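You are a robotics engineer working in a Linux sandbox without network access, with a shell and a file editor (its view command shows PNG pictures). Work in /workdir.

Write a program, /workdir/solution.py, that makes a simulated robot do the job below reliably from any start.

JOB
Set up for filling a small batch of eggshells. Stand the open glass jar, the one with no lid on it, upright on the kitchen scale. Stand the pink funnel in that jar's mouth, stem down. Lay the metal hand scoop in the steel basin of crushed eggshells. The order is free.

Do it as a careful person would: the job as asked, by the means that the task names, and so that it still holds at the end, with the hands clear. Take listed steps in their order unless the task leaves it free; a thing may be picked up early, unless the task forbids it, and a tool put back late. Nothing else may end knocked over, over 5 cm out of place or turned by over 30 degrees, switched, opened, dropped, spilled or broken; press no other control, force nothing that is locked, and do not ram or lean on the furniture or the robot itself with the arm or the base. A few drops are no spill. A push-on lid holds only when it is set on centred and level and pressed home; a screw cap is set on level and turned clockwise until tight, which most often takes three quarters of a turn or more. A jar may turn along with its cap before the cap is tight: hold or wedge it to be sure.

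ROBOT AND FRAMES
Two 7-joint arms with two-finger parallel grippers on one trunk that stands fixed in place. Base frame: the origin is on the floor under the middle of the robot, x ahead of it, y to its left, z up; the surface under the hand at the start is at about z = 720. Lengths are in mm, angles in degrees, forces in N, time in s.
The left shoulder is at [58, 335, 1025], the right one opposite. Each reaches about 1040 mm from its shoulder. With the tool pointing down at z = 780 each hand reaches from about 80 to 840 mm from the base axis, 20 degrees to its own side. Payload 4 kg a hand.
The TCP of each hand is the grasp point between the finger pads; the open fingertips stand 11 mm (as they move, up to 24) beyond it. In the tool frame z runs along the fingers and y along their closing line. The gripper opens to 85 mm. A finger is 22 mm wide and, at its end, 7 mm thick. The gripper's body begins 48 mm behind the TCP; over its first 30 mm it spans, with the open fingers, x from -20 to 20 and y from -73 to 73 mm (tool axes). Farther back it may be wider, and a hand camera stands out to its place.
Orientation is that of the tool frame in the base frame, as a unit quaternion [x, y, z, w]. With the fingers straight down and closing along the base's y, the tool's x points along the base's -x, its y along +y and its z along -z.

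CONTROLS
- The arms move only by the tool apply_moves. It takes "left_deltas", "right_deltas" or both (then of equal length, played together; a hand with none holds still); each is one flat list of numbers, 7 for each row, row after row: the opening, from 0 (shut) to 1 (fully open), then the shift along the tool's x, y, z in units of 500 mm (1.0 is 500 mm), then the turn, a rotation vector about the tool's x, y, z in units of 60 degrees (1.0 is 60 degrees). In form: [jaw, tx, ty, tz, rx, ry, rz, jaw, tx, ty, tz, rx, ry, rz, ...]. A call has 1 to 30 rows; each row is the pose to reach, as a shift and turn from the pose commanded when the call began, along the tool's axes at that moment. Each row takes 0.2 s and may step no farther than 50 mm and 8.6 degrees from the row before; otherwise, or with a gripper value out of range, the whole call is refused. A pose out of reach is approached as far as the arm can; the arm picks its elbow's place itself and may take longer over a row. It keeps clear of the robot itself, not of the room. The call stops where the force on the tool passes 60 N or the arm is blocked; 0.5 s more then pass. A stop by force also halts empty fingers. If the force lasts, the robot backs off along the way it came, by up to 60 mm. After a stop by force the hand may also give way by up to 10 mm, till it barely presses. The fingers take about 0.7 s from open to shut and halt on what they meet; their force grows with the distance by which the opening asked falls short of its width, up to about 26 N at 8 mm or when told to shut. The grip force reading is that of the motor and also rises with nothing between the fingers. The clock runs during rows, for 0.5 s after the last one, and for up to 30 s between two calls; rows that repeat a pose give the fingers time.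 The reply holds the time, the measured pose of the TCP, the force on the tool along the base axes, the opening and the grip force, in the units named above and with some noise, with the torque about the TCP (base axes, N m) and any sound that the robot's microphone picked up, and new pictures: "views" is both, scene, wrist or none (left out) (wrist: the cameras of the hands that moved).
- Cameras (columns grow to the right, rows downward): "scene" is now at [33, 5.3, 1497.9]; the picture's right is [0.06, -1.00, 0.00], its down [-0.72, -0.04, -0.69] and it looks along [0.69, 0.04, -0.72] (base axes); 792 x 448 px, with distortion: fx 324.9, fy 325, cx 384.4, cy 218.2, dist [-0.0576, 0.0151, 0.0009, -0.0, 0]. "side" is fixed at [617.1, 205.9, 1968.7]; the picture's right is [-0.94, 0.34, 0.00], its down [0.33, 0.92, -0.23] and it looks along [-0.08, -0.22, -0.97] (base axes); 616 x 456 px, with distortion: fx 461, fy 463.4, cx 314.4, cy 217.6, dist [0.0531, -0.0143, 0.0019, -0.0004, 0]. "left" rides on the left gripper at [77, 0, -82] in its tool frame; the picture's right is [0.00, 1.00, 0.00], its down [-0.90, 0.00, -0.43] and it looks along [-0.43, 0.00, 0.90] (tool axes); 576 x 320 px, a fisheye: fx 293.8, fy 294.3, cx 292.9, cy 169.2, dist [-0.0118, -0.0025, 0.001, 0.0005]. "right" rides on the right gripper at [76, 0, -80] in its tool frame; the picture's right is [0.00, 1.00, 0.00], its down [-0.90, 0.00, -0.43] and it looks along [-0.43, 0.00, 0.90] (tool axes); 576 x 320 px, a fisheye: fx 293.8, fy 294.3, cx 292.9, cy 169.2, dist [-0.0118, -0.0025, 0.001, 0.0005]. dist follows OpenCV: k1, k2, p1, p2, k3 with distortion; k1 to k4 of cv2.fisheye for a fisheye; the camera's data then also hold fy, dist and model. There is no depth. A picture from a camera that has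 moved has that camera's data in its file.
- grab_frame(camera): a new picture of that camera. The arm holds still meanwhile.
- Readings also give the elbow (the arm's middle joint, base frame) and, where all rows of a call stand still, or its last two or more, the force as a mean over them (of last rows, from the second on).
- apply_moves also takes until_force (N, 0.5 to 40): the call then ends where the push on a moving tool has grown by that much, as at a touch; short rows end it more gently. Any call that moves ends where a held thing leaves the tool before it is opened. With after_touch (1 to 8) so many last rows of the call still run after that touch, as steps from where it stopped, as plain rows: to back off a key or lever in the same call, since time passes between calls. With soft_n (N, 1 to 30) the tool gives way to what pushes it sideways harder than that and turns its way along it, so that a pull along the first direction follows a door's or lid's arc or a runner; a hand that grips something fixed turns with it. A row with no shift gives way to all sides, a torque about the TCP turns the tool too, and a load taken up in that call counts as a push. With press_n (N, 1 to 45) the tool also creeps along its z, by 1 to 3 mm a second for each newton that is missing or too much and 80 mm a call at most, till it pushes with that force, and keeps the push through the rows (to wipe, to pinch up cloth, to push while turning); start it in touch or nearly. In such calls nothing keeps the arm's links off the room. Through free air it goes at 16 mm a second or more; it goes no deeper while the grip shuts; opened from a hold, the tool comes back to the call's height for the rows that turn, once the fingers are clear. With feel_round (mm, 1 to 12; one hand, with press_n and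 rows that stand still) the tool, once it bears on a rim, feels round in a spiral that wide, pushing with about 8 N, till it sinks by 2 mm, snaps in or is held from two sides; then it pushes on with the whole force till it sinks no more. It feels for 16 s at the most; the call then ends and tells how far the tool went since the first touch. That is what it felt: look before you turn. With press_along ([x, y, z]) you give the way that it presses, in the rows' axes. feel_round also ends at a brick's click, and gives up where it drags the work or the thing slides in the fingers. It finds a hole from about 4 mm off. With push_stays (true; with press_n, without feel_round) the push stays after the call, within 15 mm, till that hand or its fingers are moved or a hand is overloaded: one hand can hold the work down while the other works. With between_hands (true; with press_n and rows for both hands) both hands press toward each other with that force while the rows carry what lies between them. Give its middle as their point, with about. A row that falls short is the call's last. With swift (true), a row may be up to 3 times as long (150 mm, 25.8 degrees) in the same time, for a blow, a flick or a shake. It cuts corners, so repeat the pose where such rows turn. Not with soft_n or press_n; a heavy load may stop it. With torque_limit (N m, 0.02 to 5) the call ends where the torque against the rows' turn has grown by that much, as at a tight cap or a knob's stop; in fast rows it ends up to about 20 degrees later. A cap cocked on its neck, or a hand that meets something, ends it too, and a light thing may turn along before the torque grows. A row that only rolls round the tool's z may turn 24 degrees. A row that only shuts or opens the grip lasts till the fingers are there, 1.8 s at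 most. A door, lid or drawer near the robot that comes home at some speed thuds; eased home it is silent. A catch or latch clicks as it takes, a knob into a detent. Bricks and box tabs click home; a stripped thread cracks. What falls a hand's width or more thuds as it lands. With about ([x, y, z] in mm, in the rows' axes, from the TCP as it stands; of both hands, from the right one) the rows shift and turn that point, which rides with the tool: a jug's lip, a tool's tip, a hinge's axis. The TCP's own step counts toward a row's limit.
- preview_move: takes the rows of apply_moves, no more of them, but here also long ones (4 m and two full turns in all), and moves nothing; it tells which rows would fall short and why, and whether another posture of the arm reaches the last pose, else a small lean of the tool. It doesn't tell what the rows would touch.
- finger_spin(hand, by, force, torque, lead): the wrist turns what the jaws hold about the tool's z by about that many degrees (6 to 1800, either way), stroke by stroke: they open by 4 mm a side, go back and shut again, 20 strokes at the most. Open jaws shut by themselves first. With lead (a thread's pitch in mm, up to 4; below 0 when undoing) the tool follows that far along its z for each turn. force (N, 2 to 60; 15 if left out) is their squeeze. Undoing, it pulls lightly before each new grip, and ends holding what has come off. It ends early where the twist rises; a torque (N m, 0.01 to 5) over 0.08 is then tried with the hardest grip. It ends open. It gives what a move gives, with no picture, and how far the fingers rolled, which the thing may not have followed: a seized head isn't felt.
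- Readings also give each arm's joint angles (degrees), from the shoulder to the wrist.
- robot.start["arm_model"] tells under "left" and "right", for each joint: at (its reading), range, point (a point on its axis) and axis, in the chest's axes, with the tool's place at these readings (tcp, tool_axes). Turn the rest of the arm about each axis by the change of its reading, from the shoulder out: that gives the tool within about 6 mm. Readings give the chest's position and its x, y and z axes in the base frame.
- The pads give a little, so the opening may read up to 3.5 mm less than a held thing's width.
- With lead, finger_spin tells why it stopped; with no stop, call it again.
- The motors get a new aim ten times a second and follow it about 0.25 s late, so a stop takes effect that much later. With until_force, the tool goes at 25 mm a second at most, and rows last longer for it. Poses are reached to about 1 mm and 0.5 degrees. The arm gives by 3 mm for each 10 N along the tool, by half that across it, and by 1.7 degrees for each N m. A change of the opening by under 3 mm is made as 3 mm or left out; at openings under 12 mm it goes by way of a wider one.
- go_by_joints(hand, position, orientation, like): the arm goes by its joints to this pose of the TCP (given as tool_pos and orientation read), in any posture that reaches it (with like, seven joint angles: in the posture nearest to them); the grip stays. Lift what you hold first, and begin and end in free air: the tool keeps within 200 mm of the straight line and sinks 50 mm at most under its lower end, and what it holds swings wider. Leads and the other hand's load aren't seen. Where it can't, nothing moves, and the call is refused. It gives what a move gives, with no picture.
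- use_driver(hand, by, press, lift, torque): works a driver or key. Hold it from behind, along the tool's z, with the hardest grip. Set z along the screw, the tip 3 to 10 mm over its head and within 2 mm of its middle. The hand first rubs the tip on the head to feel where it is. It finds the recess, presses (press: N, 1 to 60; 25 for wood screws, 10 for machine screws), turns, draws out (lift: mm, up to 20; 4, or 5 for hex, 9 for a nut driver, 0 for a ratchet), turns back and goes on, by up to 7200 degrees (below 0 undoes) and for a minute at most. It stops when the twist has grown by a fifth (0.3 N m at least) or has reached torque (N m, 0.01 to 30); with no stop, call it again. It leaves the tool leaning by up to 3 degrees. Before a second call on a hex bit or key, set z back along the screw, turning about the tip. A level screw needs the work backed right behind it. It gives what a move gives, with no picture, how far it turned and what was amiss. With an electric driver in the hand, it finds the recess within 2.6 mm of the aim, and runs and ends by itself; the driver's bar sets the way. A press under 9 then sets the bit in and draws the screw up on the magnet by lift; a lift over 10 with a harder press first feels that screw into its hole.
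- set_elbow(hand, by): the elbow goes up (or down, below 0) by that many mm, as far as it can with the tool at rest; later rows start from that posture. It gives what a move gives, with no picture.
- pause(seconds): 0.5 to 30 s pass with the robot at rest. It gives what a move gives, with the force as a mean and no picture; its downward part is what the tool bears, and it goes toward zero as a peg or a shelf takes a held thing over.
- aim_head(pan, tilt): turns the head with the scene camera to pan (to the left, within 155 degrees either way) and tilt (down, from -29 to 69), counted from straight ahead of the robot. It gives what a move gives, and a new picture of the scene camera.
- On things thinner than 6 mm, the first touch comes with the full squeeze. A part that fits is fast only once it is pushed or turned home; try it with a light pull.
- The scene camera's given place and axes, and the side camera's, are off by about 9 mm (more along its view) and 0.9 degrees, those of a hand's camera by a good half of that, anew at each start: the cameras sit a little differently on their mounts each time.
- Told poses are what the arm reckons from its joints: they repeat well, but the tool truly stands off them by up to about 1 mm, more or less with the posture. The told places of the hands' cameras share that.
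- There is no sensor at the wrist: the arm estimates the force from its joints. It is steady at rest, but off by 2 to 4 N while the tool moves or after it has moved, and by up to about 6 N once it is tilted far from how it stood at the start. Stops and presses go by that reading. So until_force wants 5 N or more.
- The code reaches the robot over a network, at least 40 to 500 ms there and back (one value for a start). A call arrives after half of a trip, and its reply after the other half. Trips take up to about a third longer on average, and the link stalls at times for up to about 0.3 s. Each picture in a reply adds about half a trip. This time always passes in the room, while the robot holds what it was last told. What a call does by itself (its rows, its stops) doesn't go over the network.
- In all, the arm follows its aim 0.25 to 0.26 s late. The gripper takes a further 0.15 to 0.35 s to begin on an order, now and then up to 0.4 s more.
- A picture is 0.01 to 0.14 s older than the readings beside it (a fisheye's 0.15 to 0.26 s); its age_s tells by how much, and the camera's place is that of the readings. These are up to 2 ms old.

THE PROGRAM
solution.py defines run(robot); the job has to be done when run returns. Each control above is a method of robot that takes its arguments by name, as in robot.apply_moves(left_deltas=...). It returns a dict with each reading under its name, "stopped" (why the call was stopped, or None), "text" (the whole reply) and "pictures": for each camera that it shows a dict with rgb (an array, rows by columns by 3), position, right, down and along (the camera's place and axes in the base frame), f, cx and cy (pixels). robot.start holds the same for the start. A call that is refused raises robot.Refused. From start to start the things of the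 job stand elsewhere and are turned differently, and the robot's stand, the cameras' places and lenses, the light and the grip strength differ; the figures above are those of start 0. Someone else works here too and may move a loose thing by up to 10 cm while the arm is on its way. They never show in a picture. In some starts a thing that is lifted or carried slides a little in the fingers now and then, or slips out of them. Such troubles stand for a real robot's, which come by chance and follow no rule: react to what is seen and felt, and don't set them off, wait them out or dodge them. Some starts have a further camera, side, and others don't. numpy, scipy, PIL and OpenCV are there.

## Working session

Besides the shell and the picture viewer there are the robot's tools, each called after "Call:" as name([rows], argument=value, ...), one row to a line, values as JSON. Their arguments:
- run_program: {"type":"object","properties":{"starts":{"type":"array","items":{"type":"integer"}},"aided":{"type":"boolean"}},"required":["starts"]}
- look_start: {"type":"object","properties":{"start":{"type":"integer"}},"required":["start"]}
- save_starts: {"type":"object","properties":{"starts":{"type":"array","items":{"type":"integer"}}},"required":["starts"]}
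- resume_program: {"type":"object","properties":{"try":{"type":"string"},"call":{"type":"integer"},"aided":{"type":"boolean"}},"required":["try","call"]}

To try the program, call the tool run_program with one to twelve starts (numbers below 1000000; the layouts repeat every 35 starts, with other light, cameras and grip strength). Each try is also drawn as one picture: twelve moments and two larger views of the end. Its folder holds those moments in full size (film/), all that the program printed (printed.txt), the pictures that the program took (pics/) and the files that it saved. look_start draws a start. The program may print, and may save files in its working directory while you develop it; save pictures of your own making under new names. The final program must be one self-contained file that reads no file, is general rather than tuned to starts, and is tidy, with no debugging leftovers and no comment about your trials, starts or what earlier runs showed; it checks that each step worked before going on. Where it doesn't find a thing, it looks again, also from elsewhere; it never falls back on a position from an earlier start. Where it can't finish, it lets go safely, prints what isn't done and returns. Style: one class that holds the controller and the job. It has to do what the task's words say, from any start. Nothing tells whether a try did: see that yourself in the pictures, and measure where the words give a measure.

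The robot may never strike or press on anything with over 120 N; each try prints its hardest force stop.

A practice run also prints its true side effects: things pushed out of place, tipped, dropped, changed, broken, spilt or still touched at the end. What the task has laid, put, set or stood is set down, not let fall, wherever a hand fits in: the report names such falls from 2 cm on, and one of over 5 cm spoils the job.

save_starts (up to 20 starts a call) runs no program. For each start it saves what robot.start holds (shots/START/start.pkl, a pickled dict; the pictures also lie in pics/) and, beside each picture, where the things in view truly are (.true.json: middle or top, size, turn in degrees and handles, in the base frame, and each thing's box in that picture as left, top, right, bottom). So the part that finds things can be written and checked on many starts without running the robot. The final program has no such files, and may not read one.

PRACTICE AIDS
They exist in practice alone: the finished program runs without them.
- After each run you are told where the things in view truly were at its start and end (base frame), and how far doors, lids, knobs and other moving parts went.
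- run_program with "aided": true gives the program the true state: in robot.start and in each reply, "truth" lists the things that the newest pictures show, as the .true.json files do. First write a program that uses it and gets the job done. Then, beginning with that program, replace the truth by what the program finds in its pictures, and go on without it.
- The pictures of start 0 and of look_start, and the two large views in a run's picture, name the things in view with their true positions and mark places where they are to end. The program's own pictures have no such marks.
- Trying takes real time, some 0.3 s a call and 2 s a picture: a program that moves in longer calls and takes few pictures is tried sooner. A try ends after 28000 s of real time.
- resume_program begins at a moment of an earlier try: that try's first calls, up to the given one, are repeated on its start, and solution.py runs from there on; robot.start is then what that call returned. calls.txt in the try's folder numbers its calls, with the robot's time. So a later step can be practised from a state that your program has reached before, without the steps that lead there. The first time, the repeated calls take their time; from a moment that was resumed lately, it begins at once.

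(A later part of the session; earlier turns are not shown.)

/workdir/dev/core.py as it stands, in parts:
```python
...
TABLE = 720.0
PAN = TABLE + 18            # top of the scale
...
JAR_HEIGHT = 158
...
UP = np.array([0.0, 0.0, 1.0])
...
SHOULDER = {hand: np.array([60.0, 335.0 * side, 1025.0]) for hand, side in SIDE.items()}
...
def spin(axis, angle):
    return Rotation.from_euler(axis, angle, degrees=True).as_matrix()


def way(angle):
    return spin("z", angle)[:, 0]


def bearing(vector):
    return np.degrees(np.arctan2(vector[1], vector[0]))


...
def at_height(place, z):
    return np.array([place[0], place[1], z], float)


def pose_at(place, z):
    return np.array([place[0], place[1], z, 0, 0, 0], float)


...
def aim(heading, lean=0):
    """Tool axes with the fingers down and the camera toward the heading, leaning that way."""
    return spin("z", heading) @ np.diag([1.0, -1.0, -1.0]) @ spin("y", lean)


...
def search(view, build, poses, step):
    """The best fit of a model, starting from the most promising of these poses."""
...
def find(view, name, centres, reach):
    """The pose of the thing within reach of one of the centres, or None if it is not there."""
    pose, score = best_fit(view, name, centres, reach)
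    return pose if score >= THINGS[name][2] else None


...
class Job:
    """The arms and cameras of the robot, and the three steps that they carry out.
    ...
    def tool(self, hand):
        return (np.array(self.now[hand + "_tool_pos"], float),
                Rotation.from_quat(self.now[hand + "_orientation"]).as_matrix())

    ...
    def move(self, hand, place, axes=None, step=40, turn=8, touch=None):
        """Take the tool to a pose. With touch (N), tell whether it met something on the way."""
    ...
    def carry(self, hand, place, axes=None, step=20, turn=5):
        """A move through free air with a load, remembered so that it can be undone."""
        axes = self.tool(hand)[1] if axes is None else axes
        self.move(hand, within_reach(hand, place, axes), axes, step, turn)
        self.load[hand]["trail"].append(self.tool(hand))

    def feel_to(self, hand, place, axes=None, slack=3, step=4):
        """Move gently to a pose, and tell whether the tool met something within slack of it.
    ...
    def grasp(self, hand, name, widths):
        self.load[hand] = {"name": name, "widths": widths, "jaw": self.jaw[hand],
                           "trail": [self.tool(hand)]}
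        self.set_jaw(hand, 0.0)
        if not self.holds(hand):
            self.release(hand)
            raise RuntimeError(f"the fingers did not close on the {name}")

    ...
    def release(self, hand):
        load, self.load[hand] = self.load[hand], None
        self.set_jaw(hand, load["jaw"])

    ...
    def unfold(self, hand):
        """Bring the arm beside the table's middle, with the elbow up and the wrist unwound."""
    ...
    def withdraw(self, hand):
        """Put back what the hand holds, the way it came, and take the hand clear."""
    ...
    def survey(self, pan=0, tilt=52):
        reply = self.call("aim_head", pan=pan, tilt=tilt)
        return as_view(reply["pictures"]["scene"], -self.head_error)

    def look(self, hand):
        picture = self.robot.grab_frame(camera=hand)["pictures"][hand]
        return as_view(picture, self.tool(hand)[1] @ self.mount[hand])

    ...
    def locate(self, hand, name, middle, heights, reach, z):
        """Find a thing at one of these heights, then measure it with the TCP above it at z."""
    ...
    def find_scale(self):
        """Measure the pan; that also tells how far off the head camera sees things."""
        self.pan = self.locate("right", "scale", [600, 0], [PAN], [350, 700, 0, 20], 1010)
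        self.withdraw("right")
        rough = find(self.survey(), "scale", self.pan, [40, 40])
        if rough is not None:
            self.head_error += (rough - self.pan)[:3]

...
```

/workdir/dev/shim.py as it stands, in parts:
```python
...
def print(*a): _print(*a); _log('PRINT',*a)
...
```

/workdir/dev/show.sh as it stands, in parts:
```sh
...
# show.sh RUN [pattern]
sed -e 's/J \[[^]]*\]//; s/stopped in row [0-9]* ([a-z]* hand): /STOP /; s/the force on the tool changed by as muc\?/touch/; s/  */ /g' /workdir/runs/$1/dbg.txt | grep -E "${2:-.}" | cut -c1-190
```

Call:
run_program(starts=[2124,2125,2126,2127,2128,2129,2130,2131,2132,2133,2134])

```text
start 2124: the program ran to its end; ended at 185 s after 92 calls; force stops 0; side effects: none; picture: runs/022_start2124/film.png
truly, at the start (base frame, mm): strained jar middle [709.0, -256.0, 799.0], turned 142.0 degrees; kitchen scale pan top [548.0, -50.0, 738.0], turned -90.0 degrees; funnel middle [460.0, 158.0, 834.0], turned -90.0 degrees; hand scoop middle [370.0, 476.0, 741.0], turned 13.0 degrees; steel basin middle [750.0, 250.0, 773.0], turned -90.0 degrees; kitchen scale tare button middle [444.0, -105.0, 739.0], slid to -0.0 (shut 0.0, open 2.0); kitchen scale middle [530.0, -50.0, 729.0], turned -90.0 degrees; blue canister cap middle [758.0, 26.0, 907.0], turned -87.0 degrees; measuring jug middle [475.0, 170.0, 792.0], turned 0.0 degrees; plastic canister middle [762.0, -50.0, 819.0], turned -87.0 degrees
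truly, at the end (base frame, mm): strained jar middle [547.0, -51.0, 817.0], turned 165.0 degrees; kitchen scale pan top [548.0, -50.0, 738.0], turned -90.0 degrees; funnel middle [543.0, -60.0, 887.0], turned -116.0 degrees; hand scoop middle [672.0, 267.0, 840.0], turned 80.0 degrees; steel basin middle [750.0, 250.0, 773.0], turned -90.0 degrees; lid middle [370.0, -410.0, 727.0], turned -90.0 degrees; measuring jug middle [476.0, 171.0, 792.0], turned -2.0 degrees
truly, parts that move: kitchen scale tare button slides from 0 (shut) to 2 (open) mm: -0 at the start, -0 to -0 on the way, -0 at the end
Done.

start 2125: the program ran to its end; ended at 220 s after 92 calls; force stops 0; side effects: none; picture: runs/022_start2125/film.png
truly, at the start (base frame, mm): strained jar middle [760.0, -402.0, 799.0], turned 82.0 degrees; kitchen scale pan top [648.0, -100.0, 738.0], turned -90.0 degrees; funnel middle [560.0, 108.0, 834.0], turned -90.0 degrees; hand scoop middle [520.0, 346.0, 741.0], turned -174.0 degrees; steel basin middle [850.0, 200.0, 773.0], turned -90.0 degrees; measuring jug middle [575.0, 120.0, 792.0], turned 0.0 degrees
truly, at the end (base frame, mm): strained jar middle [649.0, -99.0, 817.0], turned 110.0 degrees; kitchen scale pan top [648.0, -100.0, 738.0], turned -90.0 degrees; funnel middle [644.0, -110.0, 888.0], turned -111.0 degrees; hand scoop middle [759.0, 235.0, 836.0], turned -114.0 degrees; steel basin middle [850.0, 200.0, 773.0], turned -90.0 degrees; lid middle [470.0, -460.0, 727.0], turned -90.0 degrees
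truly, parts that move: kitchen scale tare button slides from 0 (shut) to 2 (open) mm: -0 at the start, -0 to -0 on the way, -0 at the end
Done.

start 2126: the program ran to its end; ended at 254 s after 109 calls; force stops 0; side effects: none; picture: runs/022_start2126/film.png
truly, at the start (base frame, mm): strained jar middle [361.0, -196.0, 799.0], turned -150.0 degrees; kitchen scale pan top [598.0, -150.0, 738.0], turned -90.0 degrees; funnel middle [510.0, 58.0, 834.0], turned -90.0 degrees; hand scoop middle [457.0, 289.0, 741.0], turned 14.0 degrees; steel basin middle [800.0, 150.0, 773.0], turned -90.0 degrees; kitchen scale tare button middle [494.0, -205.0, 739.0], slid to -0.0 (shut 0.0, open 2.0); measuring jug middle [525.0, 70.0, 792.0], turned 0.0 degrees; kitchen scale middle [580.0, -150.0, 729.0], turned -90.0 degrees; blue canister cap middle [808.0, -74.0, 907.0], turned -87.0 degrees
truly, at the end (base frame, mm): strained jar middle [598.0, -149.0, 817.0], turned -155.0 degrees; kitchen scale pan top [598.0, -150.0, 738.0], turned -90.0 degrees; funnel middle [591.0, -160.0, 888.0], turned -115.0 degrees; hand scoop middle [730.0, 115.0, 840.0], turned 118.0 degrees; steel basin middle [800.0, 150.0, 773.0], turned -90.0 degrees; lid middle [420.0, -510.0, 727.0], turned -90.0 degrees
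truly, parts that move: kitchen scale tare button slides from 0 (shut) to 2 (open) mm: -0 at the start, -0 to -0 on the way, -0 at the end
Trouble: something is in the way of the right hand.
Done.

start 2127: the program ran to its end; ended at 205 s after 92 calls; force stops 0; side effects: none; picture: runs/022_start2127/film.png
truly, at the start (base frame, mm): strained jar middle [526.0, -514.0, 799.0], turned 89.0 degrees; kitchen scale pan top [598.0, -100.0, 738.0], turned -90.0 degrees; funnel middle [510.0, 108.0, 834.0], turned -90.0 degrees; hand scoop middle [565.0, 514.0, 741.0], turned -37.0 degrees; steel basin middle [800.0, 200.0, 773.0], turned -90.0 degrees; measuring jug middle [525.0, 120.0, 792.0], turned 0.0 degrees
truly, at the end (base frame, mm): strained jar middle [597.0, -100.0, 817.0], turned 134.0 degrees; kitchen scale pan top [598.0, -100.0, 738.0], turned -90.0 degrees; funnel middle [591.0, -113.0, 889.0], turned -113.0 degrees; hand scoop middle [737.0, 251.0, 840.0], turned -129.0 degrees; steel basin middle [800.0, 200.0, 773.0], turned -90.0 degrees; lid middle [420.0, -460.0, 727.0], turned -90.0 degrees
truly, parts that move: kitchen scale tare button slides from 0 (shut) to 2 (open) mm: -0 at the start, -0 to -0 on the way, -0 at the end
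Done.

start 2128: the program ran to its end; ended at 214 s after 92 calls; force stops 0; side effects: none; picture: runs/022_start2128/film.png
truly, at the start (base frame, mm): strained jar middle [499.0, -201.0, 799.0], turned -86.0 degrees; kitchen scale pan top [598.0, -50.0, 738.0], turned -90.0 degrees; funnel middle [510.0, 158.0, 834.0], turned -90.0 degrees; hand scoop middle [426.0, 348.0, 741.0], turned -16.0 degrees; steel basin middle [800.0, 250.0, 773.0], turned -90.0 degrees; measuring jug middle [525.0, 170.0, 792.0], turned 0.0 degrees
truly, at the end (base frame, mm): strained jar middle [601.0, -49.0, 817.0], turned -77.0 degrees; kitchen scale pan top [598.0, -50.0, 738.0], turned -90.0 degrees; funnel middle [595.0, -57.0, 887.0], turned -114.0 degrees; hand scoop middle [730.0, 299.0, 840.0], turned -125.0 degrees; steel basin middle [800.0, 250.0, 773.0], turned -90.0 degrees; lid middle [420.0, -410.0, 727.0], turned -90.0 degrees
truly, parts that move: kitchen scale tare button slides from 0 (shut) to 2 (open) mm: -0 at the start, -0 to -0 on the way, -0 at the end
Done.

start 2129: the program ran to its end; ended at 228 s after 102 calls; force stops 0; side effects: none; picture: runs/022_start2129/film.png
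truly, at the start (base frame, mm): strained jar middle [335.0, -194.0, 799.0], turned -164.0 degrees; kitchen scale pan top [548.0, -50.0, 738.0], turned -90.0 degrees; funnel middle [460.0, 158.0, 834.0], turned -90.0 degrees; hand scoop middle [352.0, 552.0, 741.0], turned -174.0 degrees; steel basin middle [750.0, 250.0, 773.0], turned -90.0 degrees; kitchen scale tare button middle [444.0, -105.0, 739.0], slid to -0.0 (shut 0.0, open 2.0); measuring jug middle [475.0, 170.0, 792.0], turned 0.0 degrees; kitchen scale middle [530.0, -50.0, 729.0], turned -90.0 degrees
truly, at the end (base frame, mm): strained jar middle [549.0, -46.0, 817.0], turned -161.0 degrees; kitchen scale pan top [548.0, -50.0, 738.0], turned -90.0 degrees; funnel middle [543.0, -56.0, 888.0], turned -114.0 degrees; hand scoop middle [670.0, 266.0, 841.0], turned 83.0 degrees; steel basin middle [750.0, 250.0, 773.0], turned -90.0 degrees; lid middle [370.0, -410.0, 727.0], turned -90.0 degrees; measuring jug middle [475.0, 171.0, 792.0], turned -2.0 degrees
truly, parts that move: kitchen scale tare button slides from 0 (shut) to 2 (open) mm: -0 at the start, -0 to -0 on the way, -0 at the end
Trouble: the jar is not seen where it was.
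Done.

start 2130: the program ran to its end; ended at 227 s after 106 calls; force stops 0; side effects: none; picture: runs/022_start2130/film.png
truly, at the start (base frame, mm): strained jar middle [353.0, -258.0, 799.0], turned -51.0 degrees; kitchen scale pan top [548.0, -50.0, 738.0], turned -90.0 degrees; funnel middle [460.0, 158.0, 834.0], turned -90.0 degrees; hand scoop middle [410.0, 505.0, 741.0], turned 120.0 degrees; steel basin middle [750.0, 250.0, 773.0], turned -90.0 degrees; measuring jug middle [475.0, 170.0, 792.0], turned 0.0 degrees; kitchen scale tare button middle [444.0, -105.0, 739.0], slid to -0.0 (shut 0.0, open 2.0)
truly, at the end (base frame, mm): strained jar middle [548.0, -49.0, 817.0], turned -36.0 degrees; kitchen scale pan top [548.0, -50.0, 738.0], turned -90.0 degrees; funnel middle [543.0, -58.0, 887.0], turned -115.0 degrees; hand scoop middle [672.0, 269.0, 844.0], turned 79.0 degrees; steel basin middle [750.0, 250.0, 773.0], turned -90.0 degrees; lid middle [370.0, -410.0, 727.0], turned -90.0 degrees; measuring jug middle [475.0, 171.0, 792.0], turned -3.0 degrees
truly, parts that move: kitchen scale tare button slides from 0 (shut) to 2 (open) mm: -0 at the start, -0 to -0 on the way, -0 at the end
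Trouble: the scoop is not seen where it was.
Done.

start 2131: the program ran to its end; ended at 199 s after 93 calls; force stops 0; side effects: none; picture: runs/022_start2131/film.png
truly, at the start (base frame, mm): strained jar middle [672.0, -263.0, 799.0], turned 89.0 degrees; kitchen scale pan top [598.0, -50.0, 738.0], turned -90.0 degrees; funnel middle [510.0, 158.0, 834.0], turned -90.0 degrees; hand scoop middle [399.0, 499.0, 741.0], turned -91.0 degrees; steel basin middle [800.0, 250.0, 773.0], turned -90.0 degrees; kitchen scale tare button middle [494.0, -105.0, 739.0], slid to -0.0 (shut 0.0, open 2.0); kitchen scale middle [580.0, -50.0, 729.0], turned -90.0 degrees; measuring jug middle [525.0, 170.0, 792.0], turned 0.0 degrees; lid middle [420.0, -410.0, 727.0], turned -90.0 degrees; blue canister cap middle [808.0, 26.0, 907.0], turned -87.0 degrees
truly, at the end (base frame, mm): strained jar middle [601.0, -51.0, 817.0], turned 111.0 degrees; kitchen scale pan top [598.0, -50.0, 738.0], turned -90.0 degrees; funnel middle [597.0, -60.0, 887.0], turned -114.0 degrees; hand scoop middle [720.0, 265.0, 843.0], turned 83.0 degrees; steel basin middle [800.0, 250.0, 773.0], turned -90.0 degrees; lid middle [420.0, -410.0, 727.0], turned -90.0 degrees
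truly, parts that move: kitchen scale tare button slides from 0 (shut) to 2 (open) mm: -0 at the start, -0 to -0 on the way, -0 at the end
Done.

start 2132: the program ran to its end; ended at 187 s after 94 calls; force stops 0; side effects: none; picture: runs/022_start2132/film.png
truly, at the start (base frame, mm): strained jar middle [581.0, -299.0, 799.0], turned 115.0 degrees; kitchen scale pan top [548.0, -50.0, 738.0], turned -90.0 degrees; funnel middle [460.0, 158.0, 834.0], turned -90.0 degrees; hand scoop middle [384.0, 486.0, 741.0], turned 43.0 degrees; steel basin middle [750.0, 250.0, 773.0], turned -90.0 degrees; measuring jug middle [475.0, 170.0, 792.0], turned 0.0 degrees; kitchen scale tare button middle [444.0, -105.0, 739.0], slid to -0.0 (shut 0.0, open 2.0); kitchen scale middle [530.0, -50.0, 729.0], turned -90.0 degrees; blue canister cap middle [758.0, 26.0, 907.0], turned -87.0 degrees; plastic canister middle [762.0, -50.0, 819.0], turned -87.0 degrees
truly, at the end (base frame, mm): strained jar middle [548.0, -48.0, 817.0], turned 141.0 degrees; kitchen scale pan top [548.0, -50.0, 738.0], turned -90.0 degrees; funnel middle [543.0, -56.0, 887.0], turned -116.0 degrees; hand scoop middle [673.0, 265.0, 839.0], turned 79.0 degrees; steel basin middle [750.0, 250.0, 773.0], turned -90.0 degrees; lid middle [370.0, -410.0, 727.0], turned -90.0 degrees; measuring jug middle [476.0, 170.0, 792.0], turned -2.0 degrees
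truly, parts that move: kitchen scale tare button slides from 0 (shut) to 2 (open) mm: -0 at the start, -0 to -0 on the way, -0 at the end
Done.

start 2133: the program ran to its end; ended at 183 s after 93 calls; force stops 0; side effects: none; picture: runs/022_start2133/film.png
truly, at the start (base frame, mm): strained jar middle [425.0, -157.0, 799.0], turned 117.0 degrees; kitchen scale pan top [648.0, -100.0, 738.0], turned -90.0 degrees; funnel middle [560.0, 108.0, 834.0], turned -90.0 degrees; hand scoop middle [536.0, 438.0, 741.0], turned 127.0 degrees; steel basin middle [850.0, 200.0, 773.0], turned -90.0 degrees; kitchen scale tare button middle [544.0, -155.0, 739.0], slid to -0.0 (shut 0.0, open 2.0); kitchen scale middle [630.0, -100.0, 729.0], turned -90.0 degrees; measuring jug middle [575.0, 120.0, 792.0], turned 0.0 degrees
truly, at the end (base frame, mm): strained jar middle [648.0, -102.0, 817.0], turned 113.0 degrees; kitchen scale pan top [648.0, -100.0, 738.0], turned -90.0 degrees; funnel middle [644.0, -116.0, 889.0], turned -104.0 degrees; hand scoop middle [778.0, 144.0, 846.0], turned 123.0 degrees; steel basin middle [850.0, 200.0, 773.0], turned -90.0 degrees; lid middle [470.0, -460.0, 727.0], turned -90.0 degrees
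truly, parts that move: kitchen scale tare button slides from 0 (shut) to 2 (open) mm: -0 at the start, -0 to -0 on the way, -0 at the end
Done.

start 2134: the program ran to its end; ended at 193 s after 92 calls; force stops 0; side effects: none; picture: runs/022_start2134/film.png
truly, at the start (base frame, mm): strained jar middle [550.0, -287.0, 799.0], turned 38.0 degrees; kitchen scale pan top [598.0, -50.0, 738.0], turned -90.0 degrees; funnel middle [510.0, 158.0, 834.0], turned -90.0 degrees; hand scoop middle [428.0, 420.0, 741.0], turned -171.0 degrees; steel basin middle [800.0, 250.0, 773.0], turned -90.0 degrees; measuring jug middle [525.0, 170.0, 792.0], turned 0.0 degrees
truly, at the end (base frame, mm): strained jar middle [595.0, -48.0, 817.0], turned 61.0 degrees; kitchen scale pan top [598.0, -50.0, 738.0], turned -90.0 degrees; funnel middle [589.0, -58.0, 888.0], turned -113.0 degrees; hand scoop middle [724.0, 286.0, 843.0], turned 69.0 degrees; steel basin middle [800.0, 250.0, 773.0], turned -90.0 degrees; lid middle [420.0, -410.0, 727.0], turned -90.0 degrees
truly, parts that move: kitchen scale tare button slides from 0 (shut) to 2 (open) mm: -0 at the start, -0 to -0 on the way, -0 at the end
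Done.
```

```bash
cd /workdir && sed -e 's/stopped in row [0-9]* ([a-z]* hand): /STOP /; s/J \[[^]]*\]//; s/  */ /g' runs/021_start2117/dbg.txt | head -75 | cut -c1-190; ls runs/021_start2117/pics | grep png | head -30 | tr '\n' ' '
```

```text
LEFT ['jar', 'funnel', 'scoop']
FIND [4] scale radi [ 636.6 -101.9 738. 0.3 0. 0. ] 0.77
 [5] t22.2 r to [ 608. -114. 1010.] err [1.2 0.4 0.2] F [-2.4, -1.3, -0.6] o 85.1 
FIND [6] scale fish [650.6 -96.2 738. 0. 0. 0. ] 0.69
 [7] t25.9 r to [ 330. -450. 1100.] err [-0.2 -1.1 -0.5] F [-2.6, 2.3, -0.8] o 85.1 
FIND [8] scale radi [ 636.9 -101.9 738. 0. 0. 0. ] 0.77
FIND [9] jar radi [ 692.5 -307.7 720. 0. 0. 0. ] 0.61
 [10] t31.6 r to [ 662. -310. 1000.] err [-0.7 0.1 -1.8] F [-0.8, -1.1, -1.6] o 85.1 
FIND [11] jar fish [ 686.9 -305.8 720. 0. 0. 0. ] 0.69
 [12] t33.3 r to [ 683. -306. 935.] err [0. 0.5 0. ] F [-3.2, -0.9, -2.6] o 85.1 
FIND [13] jar fish [ 686.9 -306.6 720. 0. 0. 0. ] 0.73
 [14] t36.1 r to [ 683. -307. 901.] err [ 0. -0.4 0.1] F [-0.5, 1.2, -1.5] o 85.1 5 
FIND [15] jar fish [ 686.6 -307.3 720. 0. 0. 0. ] 0.74
 [16] t38.5 r to [ 683. -308. 875.] err [-0.2 -0.1 -0.2] F [-1.1, -0.1, -1.5] o 85.1 5 
FIND [17] jar fish [ 686.9 -307.2 720. 0. 0. 0. ] 0.69
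 [18] jaw right 0.0 74.5 41.4
 [19] t43.0 r to [ 682. -307. 917.] err [ 1.2 -0.5 -1.5] F [-2.2, -1.6, -2.4] o 32.9 STOP the held thing left the tool; the comma 
PRINT Trouble: the jar slipped from the fingers.
 [20] jaw right 1.0 85.1 0.1
 [21] t47.4 r to [ 683. -307. 955.] err [-0.5 0.3 -0.2] F [-3.4, -1.6, -4.8] o 85.1 
 [22] t48.8 r to [ 683. -307. 1008.] err [0.7 0.2 0.5] F [-3.1, -0.2, -3.5] o 85.1 
 [23] t51.6 r to [ 330. -450. 1100.] err [-0.9 0.6 0. ] F [-2.7, 0.3, -2.6] o 85.1 
LEFT ['jar', 'funnel', 'scoop']
FIND [25] jar radi [ 692.3 -304.8 720. 0. 0. 0. ] 0.62
 [26] t57.3 r to [ 661. -307. 1000.] err [0.1 0.1 0.3] F [-4.4, -1.3, -2.1] o 85.1 
FIND [27] jar fish [ 686.4 -303.6 720. 0. 0. 0. ] 0.69
 [28] t59.0 r to [ 683. -304. 935.] err [ 0.2 -0. -0.1] F [-2.4, -0.1, -2.0] o 85.1 
FIND [29] jar fish [ 686.7 -304.4 720. 0. 0. 0. ] 0.74
 [30] t61.8 r to [ 683. -305. 901.] err [-0.4 0.1 -0.1] F [-1.6, 1.3, 0.1] o 85.1 5 
FIND [31] jar fish [ 686.4 -305. 720. 0. 0. 0. ] 0.75
 [32] t64.2 r to [ 683. -305. 875.] err [-0. 0.2 4.8] F [-3.5, -1.1, -2.5] o 85.1 5 STOP the force on the tool changed by as muc 
 [33] t65.2 r to [ 683. -305. 884.] err [ 0.4 -0.1 0.5] F [-2.5, 1.5, -5.9] o 85.1 
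 [34] t66.4 r to [ 683. -305. 875.] err [0.3 0.1 5.6] F [-1.5, -0.2, -2.2] o 85.1 5 STOP the force on the tool changed by as muc 
 [35] t67.4 r to [ 683. -305. 885.] err [0. 0.1 0. ] F [-3.1, 2.0, -3.1] o 85.1 
 [36] t68.7 r to [ 683. -305. 875.] err [0.2 0.1 5.1] F [-2.3, -0.4, -2.8] o 85.1 5 STOP the force on the tool changed by as muc 
 [37] t69.7 r to [ 683. -305. 884.] err [-0.3 0.1 0.4] F [-2.0, 0.5, -2.4] o 85.1 
PRINT Trouble: something is in the way of the right hand.
 [38] t71.3 r to [ 682. -305. 925.] err [0.2 0. 0. ] F [-1.4, -1.0, -2.3] o 85.1 
 [39] t73.0 r to [ 682. -305. 1008.] err [0.6 0.1 0.3] F [-1.5, -1.6, -1.8] o 85.1 
 [40] t75.8 r to [ 330. -450. 1100.] err [ 0. -0.3 1.2] F [-3.9, 1.6, -1.7] o 85.1 
LEFT ['jar', 'funnel', 'scoop']
FIND [42] jar radi [ 692.3 -304.8 720. 0. 0. 0. ] 0.62
 [43] t81.4 r to [ 661. -307. 1000.] err [ 0.4 -0.4 -0.4] F [-1.2, -1.6, -2.6] o 85.1 
FIND [44] jar fish [ 686.2 -304.1 720. 0. 0. 0. ] 0.69
 [45] t83.3 r to [ 682. -304. 935.] err [-0.4 -0.4 -0.2] F [-2.7, 0.2, -3.2] o 85.1 
FIND [46] jar fish [ 686.9 -304.4 720. 0. 0. 0. ] 0.73
 [47] t86.2 r to [ 683. -305. 901.] err [0.2 0.4 0.2] F [-1.9, 1.4, -3.1] o 85.1 5 
FIND [48] jar fish [ 686.2 -305. 720. 0. 0. 0. ] 0.75
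 [49] t88.5 r to [ 682. -305. 875.] err [ 0.5 -0.1 4.9] F [-4.6, -0.4, -2.5] o 85.1 5 STOP the force on the tool changed by as muc 
 [50] t89.5 r to [ 683. -305. 884.] err [-0.3 -0.3 0.5] F [-0.2, 1.8, -1.3] o 85.1 
 [51] t90.9 r to [ 682. -305. 875.] err [ 0.4 -0.1 -0.6] F [-1.7, -0.9, -0.6] o 85.1 5 
FIND [52] jar fish [ 686.4 -304.8 720. 0. 0. 0. ] 0.69
 [53] jaw right 0.0 75.6 41.6
 [54] t95.0 r to [ 683. -304. 915.] err [-0.4 -0.1 -0.4] F [-2.4, 0.5, -6.9] o 71.6 
 [55] t96.2 r to [ 647. -304. 915.] err [ 0. 0. -0.1] F [-1.2, 1.0, -5.2] o 71.6 
 [56] t98.4 r to [647. -97. 915.] err [ 0. -55.8 0.3] F [-3.2, -1.1, -0.5] o 53.6 STOP the held thing left the tool; the comma 
PRINT Trouble: the jar slipped from the fingers.
 [57] jaw right 1.0 85.1 0.1
 [58] t102.6 r to [ 648. -153. 955.] err [-0.2 0.2 0.5] F [-1.7, 2.2, -4.1] o 85.1 
 [59] t104.0 r to [ 648. -153. 1008.] err [-0.3 -0.4 -0.4] F [-3.5, 0.2, -3.5] o 85.1 
 [60] t107.2 r to [ 330. -450. 1100.] err [-1. 1. -0.8] F [-2.8, 1.4, -1.1] o 85.1 
LEFT ['jar', 'funnel', 'scoop']
FIND [62] jar radi [701.7 -59.8 738. 0. 0. 0. ] 0.19
FIND [63] jar radi [572.2 -49.1 720. 0. 0. 0. ] 0.19
 [64] t112.7 r to [ 329. -449. 1110.] err [-0.1 -0.1 0.2] F [-1.9, -0.5, -2.9] o 85.1 
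 [65] t114.7 r to [ 529. -474. 1130.] err [ 1.1 -0.4 -0.9] F [-5.0, 0.2, -2.7] o 85.1 
FIND [66] jar fish [818.4 225.3 720. 0. 0. 0. ] 0.17
 [67] t117.3 r to [ 670. -398. 1130.] err [ 0.2 -0.3 1. ] F [-2.1, 0.0, -3.8] o 85.1 
FIND [68] jar fish [845.9 74.8 720. 0. 0. 0. ] 0.15
 [69] t121.1 r to [ 624. -64. 1130.] err [-2.4 -0.4 -0.4] F [-2.4, -0.4, -2.5] o 85.1 
FIND [70] jar fish [781.2 209.5 720. 0. 0. 0. ] 0.16
 [71] t123.7 r to [ 471. -67. 1130.] err [ 0.6 -1.3 -0.1] F [-2.4, 0.4, -1.8] o 85.1 
FIND [72] jar fish [ 924.4 -218. 720. 0. 0. 0. ] 0.22
PRINT Trouble: the jar is not to be seen.
 [73] t127.7 r to [ 330. -450. 1100.] err [-0.4 0.6 0.5] F [-1.7, -0.6, -1.7] o 85.1 
000_left.png 000_right.png 000_scene.png 000_side.png 005_scene.png 006_scene.png 008_right.png 011_scene.png 012_scene.png 014_right.png 017_right.png 019_right.png 022_right.png 031_scene.png 032_scene.png 034_right.png 037_right.png 039_right.png 052_scene.png 053_scene.png 055_right.png 058_right.png 060_right.png 065_right.png 077_scene.png 078_scene.png 079_scene.png 082_right.png 085_right.png 087_right.png 
```

View /workdir/runs/021_start2117/film.png

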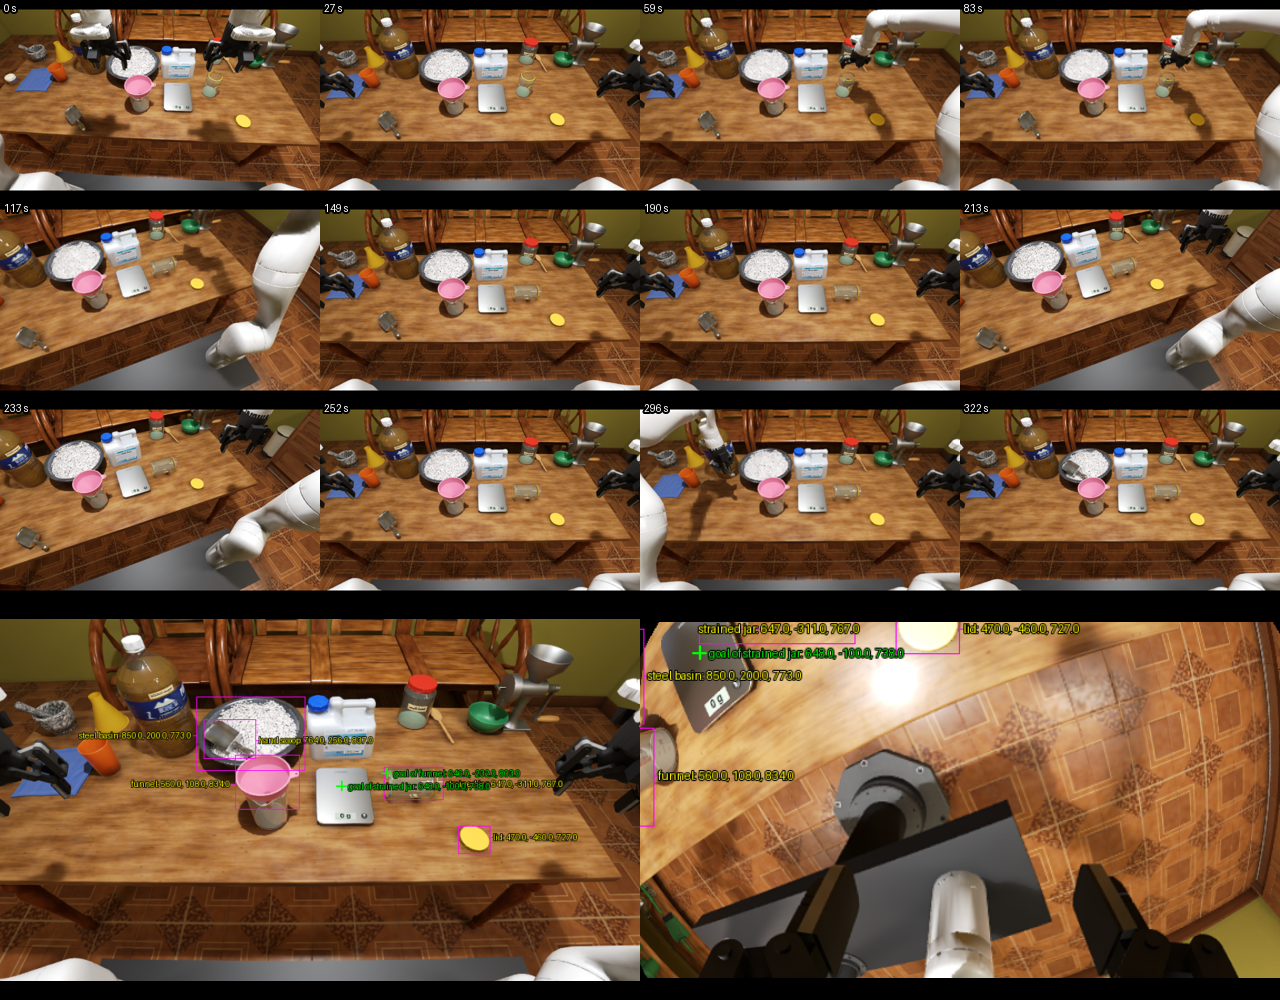

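```bash
cd /workdir && python3 - <<'EOF'
import glob,re
for r in sorted(glob.glob('runs/0[12]*')):
    try: L=open(r+'/dbg.txt').read().split('\n')
    except: continue
    if r[5:8] in('016','019'): continue
    for i,l in enumerate(L):
        m=re.search(r'jaw right 0.0 (\d+\.\d)',l)
        if m and float(m[1])>60:
            seq=[m[1]];z0=None;held=[]
            for k in L[i+1:i+9]:
                if 'jaw' in k or 'PRINT' in k: 
                    if 'PRINT' in k: seq.append('!!')
                    break
                o=re.search(r' o (\d+\.\d)',k)
                if o: seq.append(o[1])
                h=re.search(r'HELD \[([^]]*)\] (\d+)',k)
                if h: held.append(h[1].split()[2]+'/'+h[2])
            v=[float(x) for x in seq if x!='!!']
            if max(v)-min(v)>1.0 or min(v)<73.5: print(r[5:],' '.join(seq),' ',' '.join(held))
EOF
grep -h "jaw right 0.0 [67]" runs/02*/dbg.txt | awk '{print $5}' | sort -n | tr '\n' ' '
```

```text
010_start0 72.5 72.0 71.2 71.2   -79.4/0 -82.4/1 -82.4/1
010_start1 73.2 73.2 73.2 73.2 73.2   -78.1/1 -78.2/1 -79.1/1 -78.8/1
010_start15 73.2 73.2 72.5 72.5   -78.6/0 -79.2/1 -79.4/0
010_start19 74.4 72.4 72.4 71.2 71.2   -80.2/1 -79.6/1 -82.2/1 -82.5/0
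010_start21 75.5 71.5 71.5 71.5 71.5   -82.4/0 -82.3/0 -81.5/0 -82./0
010_start24 74.5 71.3 21.2   -82.6/0 -117.8/0
010_start24 74.2 71.3 71.3 71.3 71.3   -82.5/0 -82.2/0 -81.9/0 -82.4/0
010_start29 72.8 72.4 72.4 72.4   -78.4/0 -79.2/1 -79.2/0
010_start7 72.9 72.5 72.5 72.5   -78.7/1 -79./1 -78.3/1
012_start1 73.2   
013_start1 73.7 73.2 73.2 73.2 73.2   -78.3/1 -78.3/1 -78.6/1 -78.7/0
014_start13 73.3 73.0 73.0 73.0 73.0   -78.6/1 -78.8/1 -79.2/1 -78.9/1
014_start15 73.2 73.2 73.2 73.2   -78.7/0 -78.3/1 -78.9/0
014_start19 74.4 35.6 !!   -116.7/0
014_start19 74.0 71.2 71.2 71.2 71.2   -82.6/0 -82.5/0 -85.4/0 -85.2/0
014_start21 75.5 71.5 71.5 71.5 71.5   -82.2/0 -82.3/0 -82.3/0 -82.4/0
014_start24 75.2 71.6 71.3 71.3 71.3   -82.5/0 -85.9/0 -86.2/1 -86.5/1
014_start29 74.1 74.1 73.1 73.1   -78.3/0 -82.7/0 -82.5/0
014_start7 72.5 72.5 72.5 72.5   -79.3/1 -78.8/1 -79.2/1
015_start15 73.5 73.2 72.8 72.8   -78.7/1 -78.4/1 -78.9/0
015_start19 73.6 72.4 72.4 72.4 71.2   -80.3/1 -80.3/1 -80.4/1 -82.4/0
015_start23 72.1 72.1 71.8 71.8   -79.3/0 -79.3/1 -79.4/0
015_start24 75.6 71.6 71.3 71.3 71.3   -82.7/1 -89./1 -88.8/0 -88.7/0
015_start28 72.0 71.5 71.5 71.5   -78.5/0 -79.1/1 -79.3/0
015_start31 74.0 73.3 73.3 73.3 73.3   -78./1 -78.7/1 -78.5/1 -78.2/1
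015_start32 72.8 72.8 72.8 72.8 72.8   -78.4/1 -78.5/1 -79.4/0 -79./0
015_start34 73.9 73.9 73.1 73.1   -78./0 -82.6/1 -82.4/0
017_start110 72.3 72.3 71.1 71.1   -77.7/0 -80.8/1 -80.1/1
017_start111 73.2 73.2 73.2 73.2   -78.1/1 -78.2/1 -78.8/1
017_start113 72.4 71.2 71.2 71.2   -78.9/0 -79.5/0 -79.1/0
017_start115 73.1 73.1 73.1 73.1   -78.8/0 -78.6/0 -78.8/0
017_start116 74.4 71.2 71.2 71.2 71.2   -82./3 -81.7/3 -81.3/2 -81.4/2
017_start117 74.0 73.3 73.3 73.3 73.3   -78.6/2 -78.7/2 -78.6/1 -79.2/1
017_start119 72.4 72.0 71.2 71.2   -78.9/0 -82.4/0 -82./0
017_start121 72.3 72.0 72.0 72.0   -78.8/0 -78.9/1 -78.9/0
020_start2100 72.4 72.4 72.4 72.4 72.4 72.4   
020_start2101 74.1 73.1 73.1 73.1 73.1 73.1 73.1   
020_start2103 74.5 73.4 73.4 73.4 73.4 73.4   
020_start2105 73.3 73.3 73.3 73.3 73.3 73.3   
020_start2106 74.5 72.8 71.8 71.8 71.8 71.8   
020_start2107 72.4 53.3 !!   
020_start2107 72.0 72.0 72.0 72.0 72.0 72.0   
020_start2108 71.6 71.6 71.6 71.6 71.6 71.6   
020_start2110 73.2 73.2 73.2 73.2 73.2 73.2   
020_start2111 73.7 71.6 71.6 71.6 71.6 71.6 71.6   
021_start2112 73.6 73.2 73.2 73.2 73.2 73.2 73.2   
021_start2113 73.2 72.8 72.8 72.8 72.8 72.8 72.8   
021_start2114 72.3 72.3 72.3 72.3 72.3 72.3   
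021_start2116 73.6 73.6 73.6 73.2 73.2 73.2   
021_start2117 74.5 32.9 !!   
021_start2117 75.6 71.6 71.6 53.6 !!   
021_start2118 71.6 71.2 71.2 71.2 71.2 71.2   
021_start2119 73.5 72.5 72.5 72.5 72.5 72.5 72.5   
021_start2120 74.1 73.2 73.2 73.2 73.2 73.2   
021_start2121 74.4 71.5 71.5 71.5 71.5 71.5 71.5   
021_start2122 74.5 73.4 73.4 73.4 73.4 73.4 73.4   
021_start2123 72.0 72.0 72.0 72.0 72.0 72.0   
022_start2124 75.1 71.6 71.6 71.6 71.6 71.6 71.6   
022_start2127 73.6 72.8 72.8 72.8 72.8 72.8   
022_start2128 71.5 71.5 71.5 71.5 71.5 71.5   
022_start2129 74.1 74.1 72.3 72.3 72.3 72.3   
022_start2130 73.4 73.4 73.4 73.4 73.4 73.4   
022_start2132 73.3 72.9 72.9 72.9 72.9 72.9 72.9   
71.5 71.6 71.6 72.0 72.0 72.3 72.4 72.4 73.2 73.2 73.3 73.3 73.4 73.5 73.6 73.6 73.6 73.6 73.6 73.7 73.7 73.9 74.0 74.0 74.0 74.1 74.1 74.1 74.1 74.4 74.4 74.5 74.5 74.5 74.5 75.1 75.6 
```

```bash
cd /workdir && python3 -c "
import cv2, numpy as np
n=['017','022','060','065']
ims=[cv2.imread(f'runs/021_start2117/pics/{k}_right.png') for k in n]
for im,k in zip(ims,n): cv2.putText(im,k,(5,20),0,0.7,(0,0,255),2)
s=cv2.imread('runs/021_start2117/pics/077_scene.png')
c=cv2.resize(s[130:250,400:616],None,fx=2.6667,fy=2.6667,interpolation=cv2.INTER_CUBIC)
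c=cv2.resize(c,(576,320))
r=cv2.imread('runs/021_start2117/pics/085_right.png')
cv2.imwrite('/tmp/m.png',np.vstack([np.hstack(ims[:3]),np.hstack([ims[3],c,r])]))
"
```

```text
(no output)
```

View /tmp/m.png

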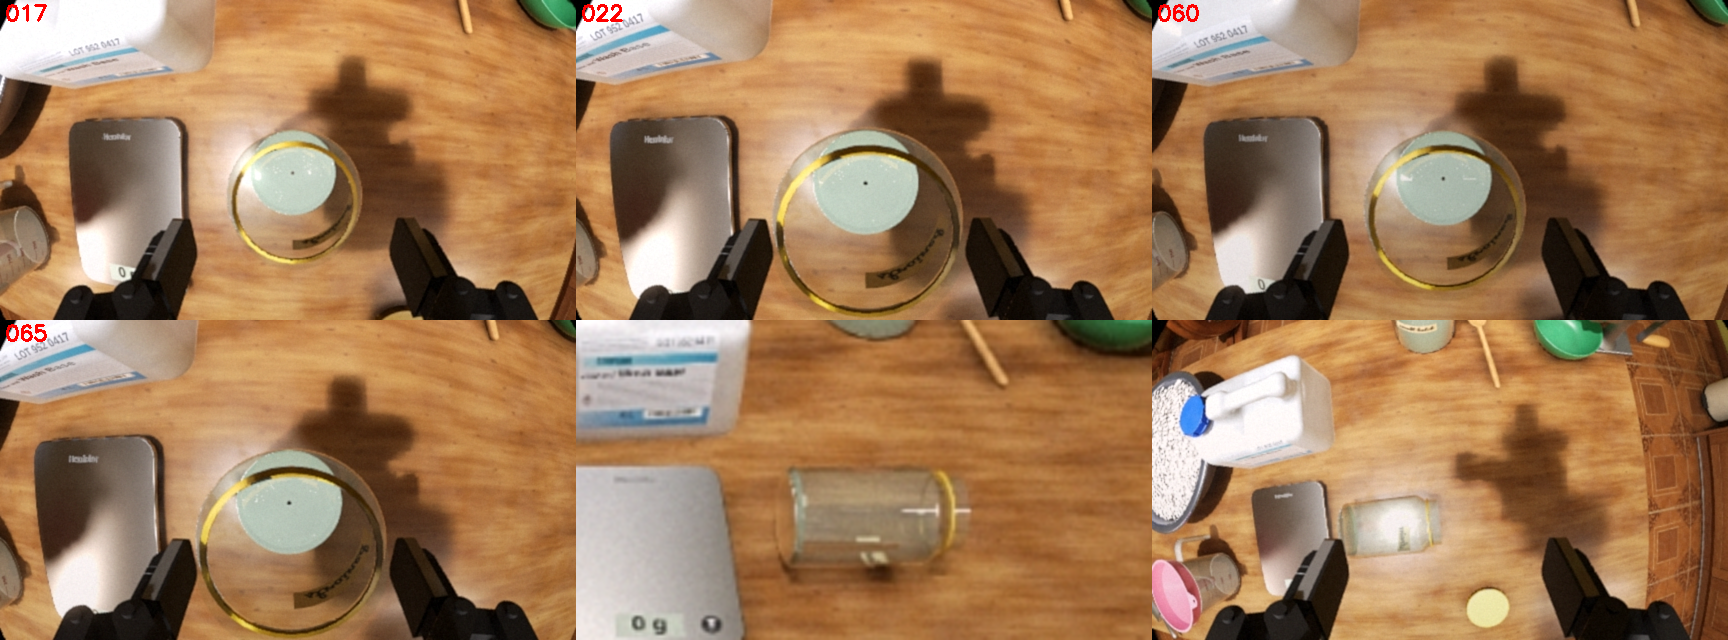

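```bash
cd /workdir && cp dev/core.py dev/core_v3.py && cp dev/core.py /tmp/keep.py && cat > dev/pinch.py <<'EOF'

# ---- experiment: wall pinch
def _stance(self, jar):
    heading = bearing(jar[:3] - SHOULDER["right"])
    axes = aim(heading, LEAN) @ spin("z", 90)
    lip = jar[:3] + JAR_HEIGHT * UP + 32 * way(heading)
    return lip + DEPTH * axes[:, 2], axes
def _stand(self):
    hand = "right"
    self.find_scale()
    jar = self.locate(hand, "jar", [600, -200], [TABLE, PAN], [350, 550], 1000)
    place, axes = _stance(self, jar)
    self.jaw[hand] = 0.35
    self.move(hand, place - 90 * axes[:, 2], axes); find(self.look(hand), "jar", jar, [20, 20])
    self.feel_to(hand, place - 45 * axes[:, 2]); find(self.look(hand), "jar", jar, [20, 20])
    self.feel_to(hand, place); find(self.look(hand), "jar", jar, [20, 20])
    self.grasp(hand, "jar", (1, 25))
    self.look(hand)
    place, axes = self.tool(hand)
    turn = spin("z", bearing(self.pan[:3] - SHOULDER[hand]) - bearing(jar[:3] - SHOULDER[hand]))
    goal = self.pan[:3] + turn @ (place - jar[:3])
    height = goal[2] + 22
    self.carry(hand, at_height(place, height), step=10)
    if place[0] > goal[0] + 20:
        self.carry(hand, np.array([goal[0], place[1], height]))
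    self.carry(hand, at_height(goal, height), turn @ axes)
    self.look(hand); self.survey()
    self.feel_to(hand, goal - 7 * UP, slack=28, step=2)
    self.release(hand)
    place, axes = self.tool(hand)
    self.move(hand, place - 60 * axes[:, 2], step=10)
    find(self.look(hand), "jar", pose_at(self.pan, PAN), [30, 30])
def _run(self):
    for hand in ("right", "left"): self.unfold(hand)
    try: _stand(self)
    except RuntimeError as e: print(e)
    self.withdraw("right"); self.survey()
Job.run = _run
LEAN, DEPTH = 20, 20
EOF
cat dev/core.py dev/shim.py dev/pinch.py > solution.py
```

```text
(no output)
```

Call:
run_program(starts=[2117,2107,2102], aided=true)

```text
start 2117: the program ran to its end; ended at 70 s after 33 calls; force stops 0; side effects: none; picture: runs/023_start2117/film.png
truly, at the start (base frame, mm): strained jar middle [684.0, -307.0, 799.0], turned -46.0 degrees; kitchen scale pan top [648.0, -100.0, 738.0], turned -90.0 degrees; funnel middle [560.0, 108.0, 834.0], turned -90.0 degrees; hand scoop middle [440.0, 473.0, 741.0], turned -133.0 degrees; steel basin middle [850.0, 200.0, 773.0], turned -90.0 degrees; measuring jug middle [575.0, 120.0, 792.0], turned 0.0 degrees; kitchen scale tare button middle [544.0, -155.0, 739.0], slid to -0.0 (shut 0.0, open 2.0)
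truly, at the end (base frame, mm): strained jar middle [652.0, -95.0, 817.0], turned -29.0 degrees; kitchen scale pan top [648.0, -100.0, 738.0], turned -90.0 degrees; funnel middle [560.0, 108.0, 834.0], turned -90.0 degrees; hand scoop middle [440.0, 473.0, 741.0], turned -133.0 degrees; steel basin middle [850.0, 200.0, 773.0], turned -90.0 degrees; lid middle [470.0, -460.0, 727.0], turned -90.0 degrees
truly, parts that move: kitchen scale tare button slides from 0 (shut) to 2 (open) mm: -0 at the start, -0 to -0 on the way, -0 at the end

start 2107: the program ran to its end; ended at 54 s after 22 calls; force stops 0; side effects: none; picture: runs/023_start2107/film.png
truly, at the start (base frame, mm): strained jar middle [549.0, -522.0, 799.0], turned -153.0 degrees; kitchen scale pan top [548.0, -150.0, 738.0], turned -90.0 degrees; funnel middle [460.0, 58.0, 834.0], turned -90.0 degrees; hand scoop middle [359.0, 325.0, 741.0], turned 123.0 degrees; steel basin middle [750.0, 150.0, 773.0], turned -90.0 degrees; measuring jug middle [475.0, 70.0, 792.0], turned 0.0 degrees
truly, at the end (base frame, mm): strained jar middle [565.0, -452.0, 799.0], turned -154.0 degrees; kitchen scale pan top [548.0, -150.0, 738.0], turned -90.0 degrees; funnel middle [460.0, 58.0, 834.0], turned -90.0 degrees; hand scoop middle [359.0, 325.0, 741.0], turned 123.0 degrees; steel basin middle [750.0, 150.0, 773.0], turned -90.0 degrees; lid middle [370.0, -510.0, 727.0], turned -90.0 degrees
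truly, parts that move: kitchen scale tare button slides from 0 (shut) to 2 (open) mm: -0 at the start, -0 to -0 on the way, -0 at the end
the fingers did not close on the jar

start 2102: the program ran to its end; ended at 72 s after 32 calls; force stops 0; side effects: none; picture: runs/023_start2102/film.png
truly, at the start (base frame, mm): strained jar middle [387.0, -293.0, 799.0], turned -117.0 degrees; kitchen scale pan top [598.0, -100.0, 738.0], turned -90.0 degrees; funnel middle [510.0, 108.0, 834.0], turned -90.0 degrees; hand scoop middle [449.0, 406.0, 741.0], turned -17.0 degrees; steel basin middle [800.0, 200.0, 773.0], turned -90.0 degrees; measuring jug middle [525.0, 120.0, 792.0], turned 0.0 degrees; kitchen scale tare button middle [494.0, -155.0, 739.0], slid to -0.0 (shut 0.0, open 2.0); kitchen scale middle [580.0, -100.0, 729.0], turned -90.0 degrees; blue canister cap middle [808.0, -24.0, 907.0], turned -87.0 degrees
truly, at the end (base frame, mm): strained jar middle [602.0, -100.0, 817.0], turned -101.0 degrees; kitchen scale pan top [598.0, -100.0, 738.0], turned -90.0 degrees; funnel middle [510.0, 108.0, 834.0], turned -90.0 degrees; hand scoop middle [449.0, 406.0, 741.0], turned -17.0 degrees; steel basin middle [800.0, 200.0, 773.0], turned -90.0 degrees; lid middle [420.0, -460.0, 727.0], turned -90.0 degrees
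truly, parts that move: kitchen scale tare button slides from 0 (shut) to 2 (open) mm: -0 at the start, -0 to -0 on the way, -0 at the end
```

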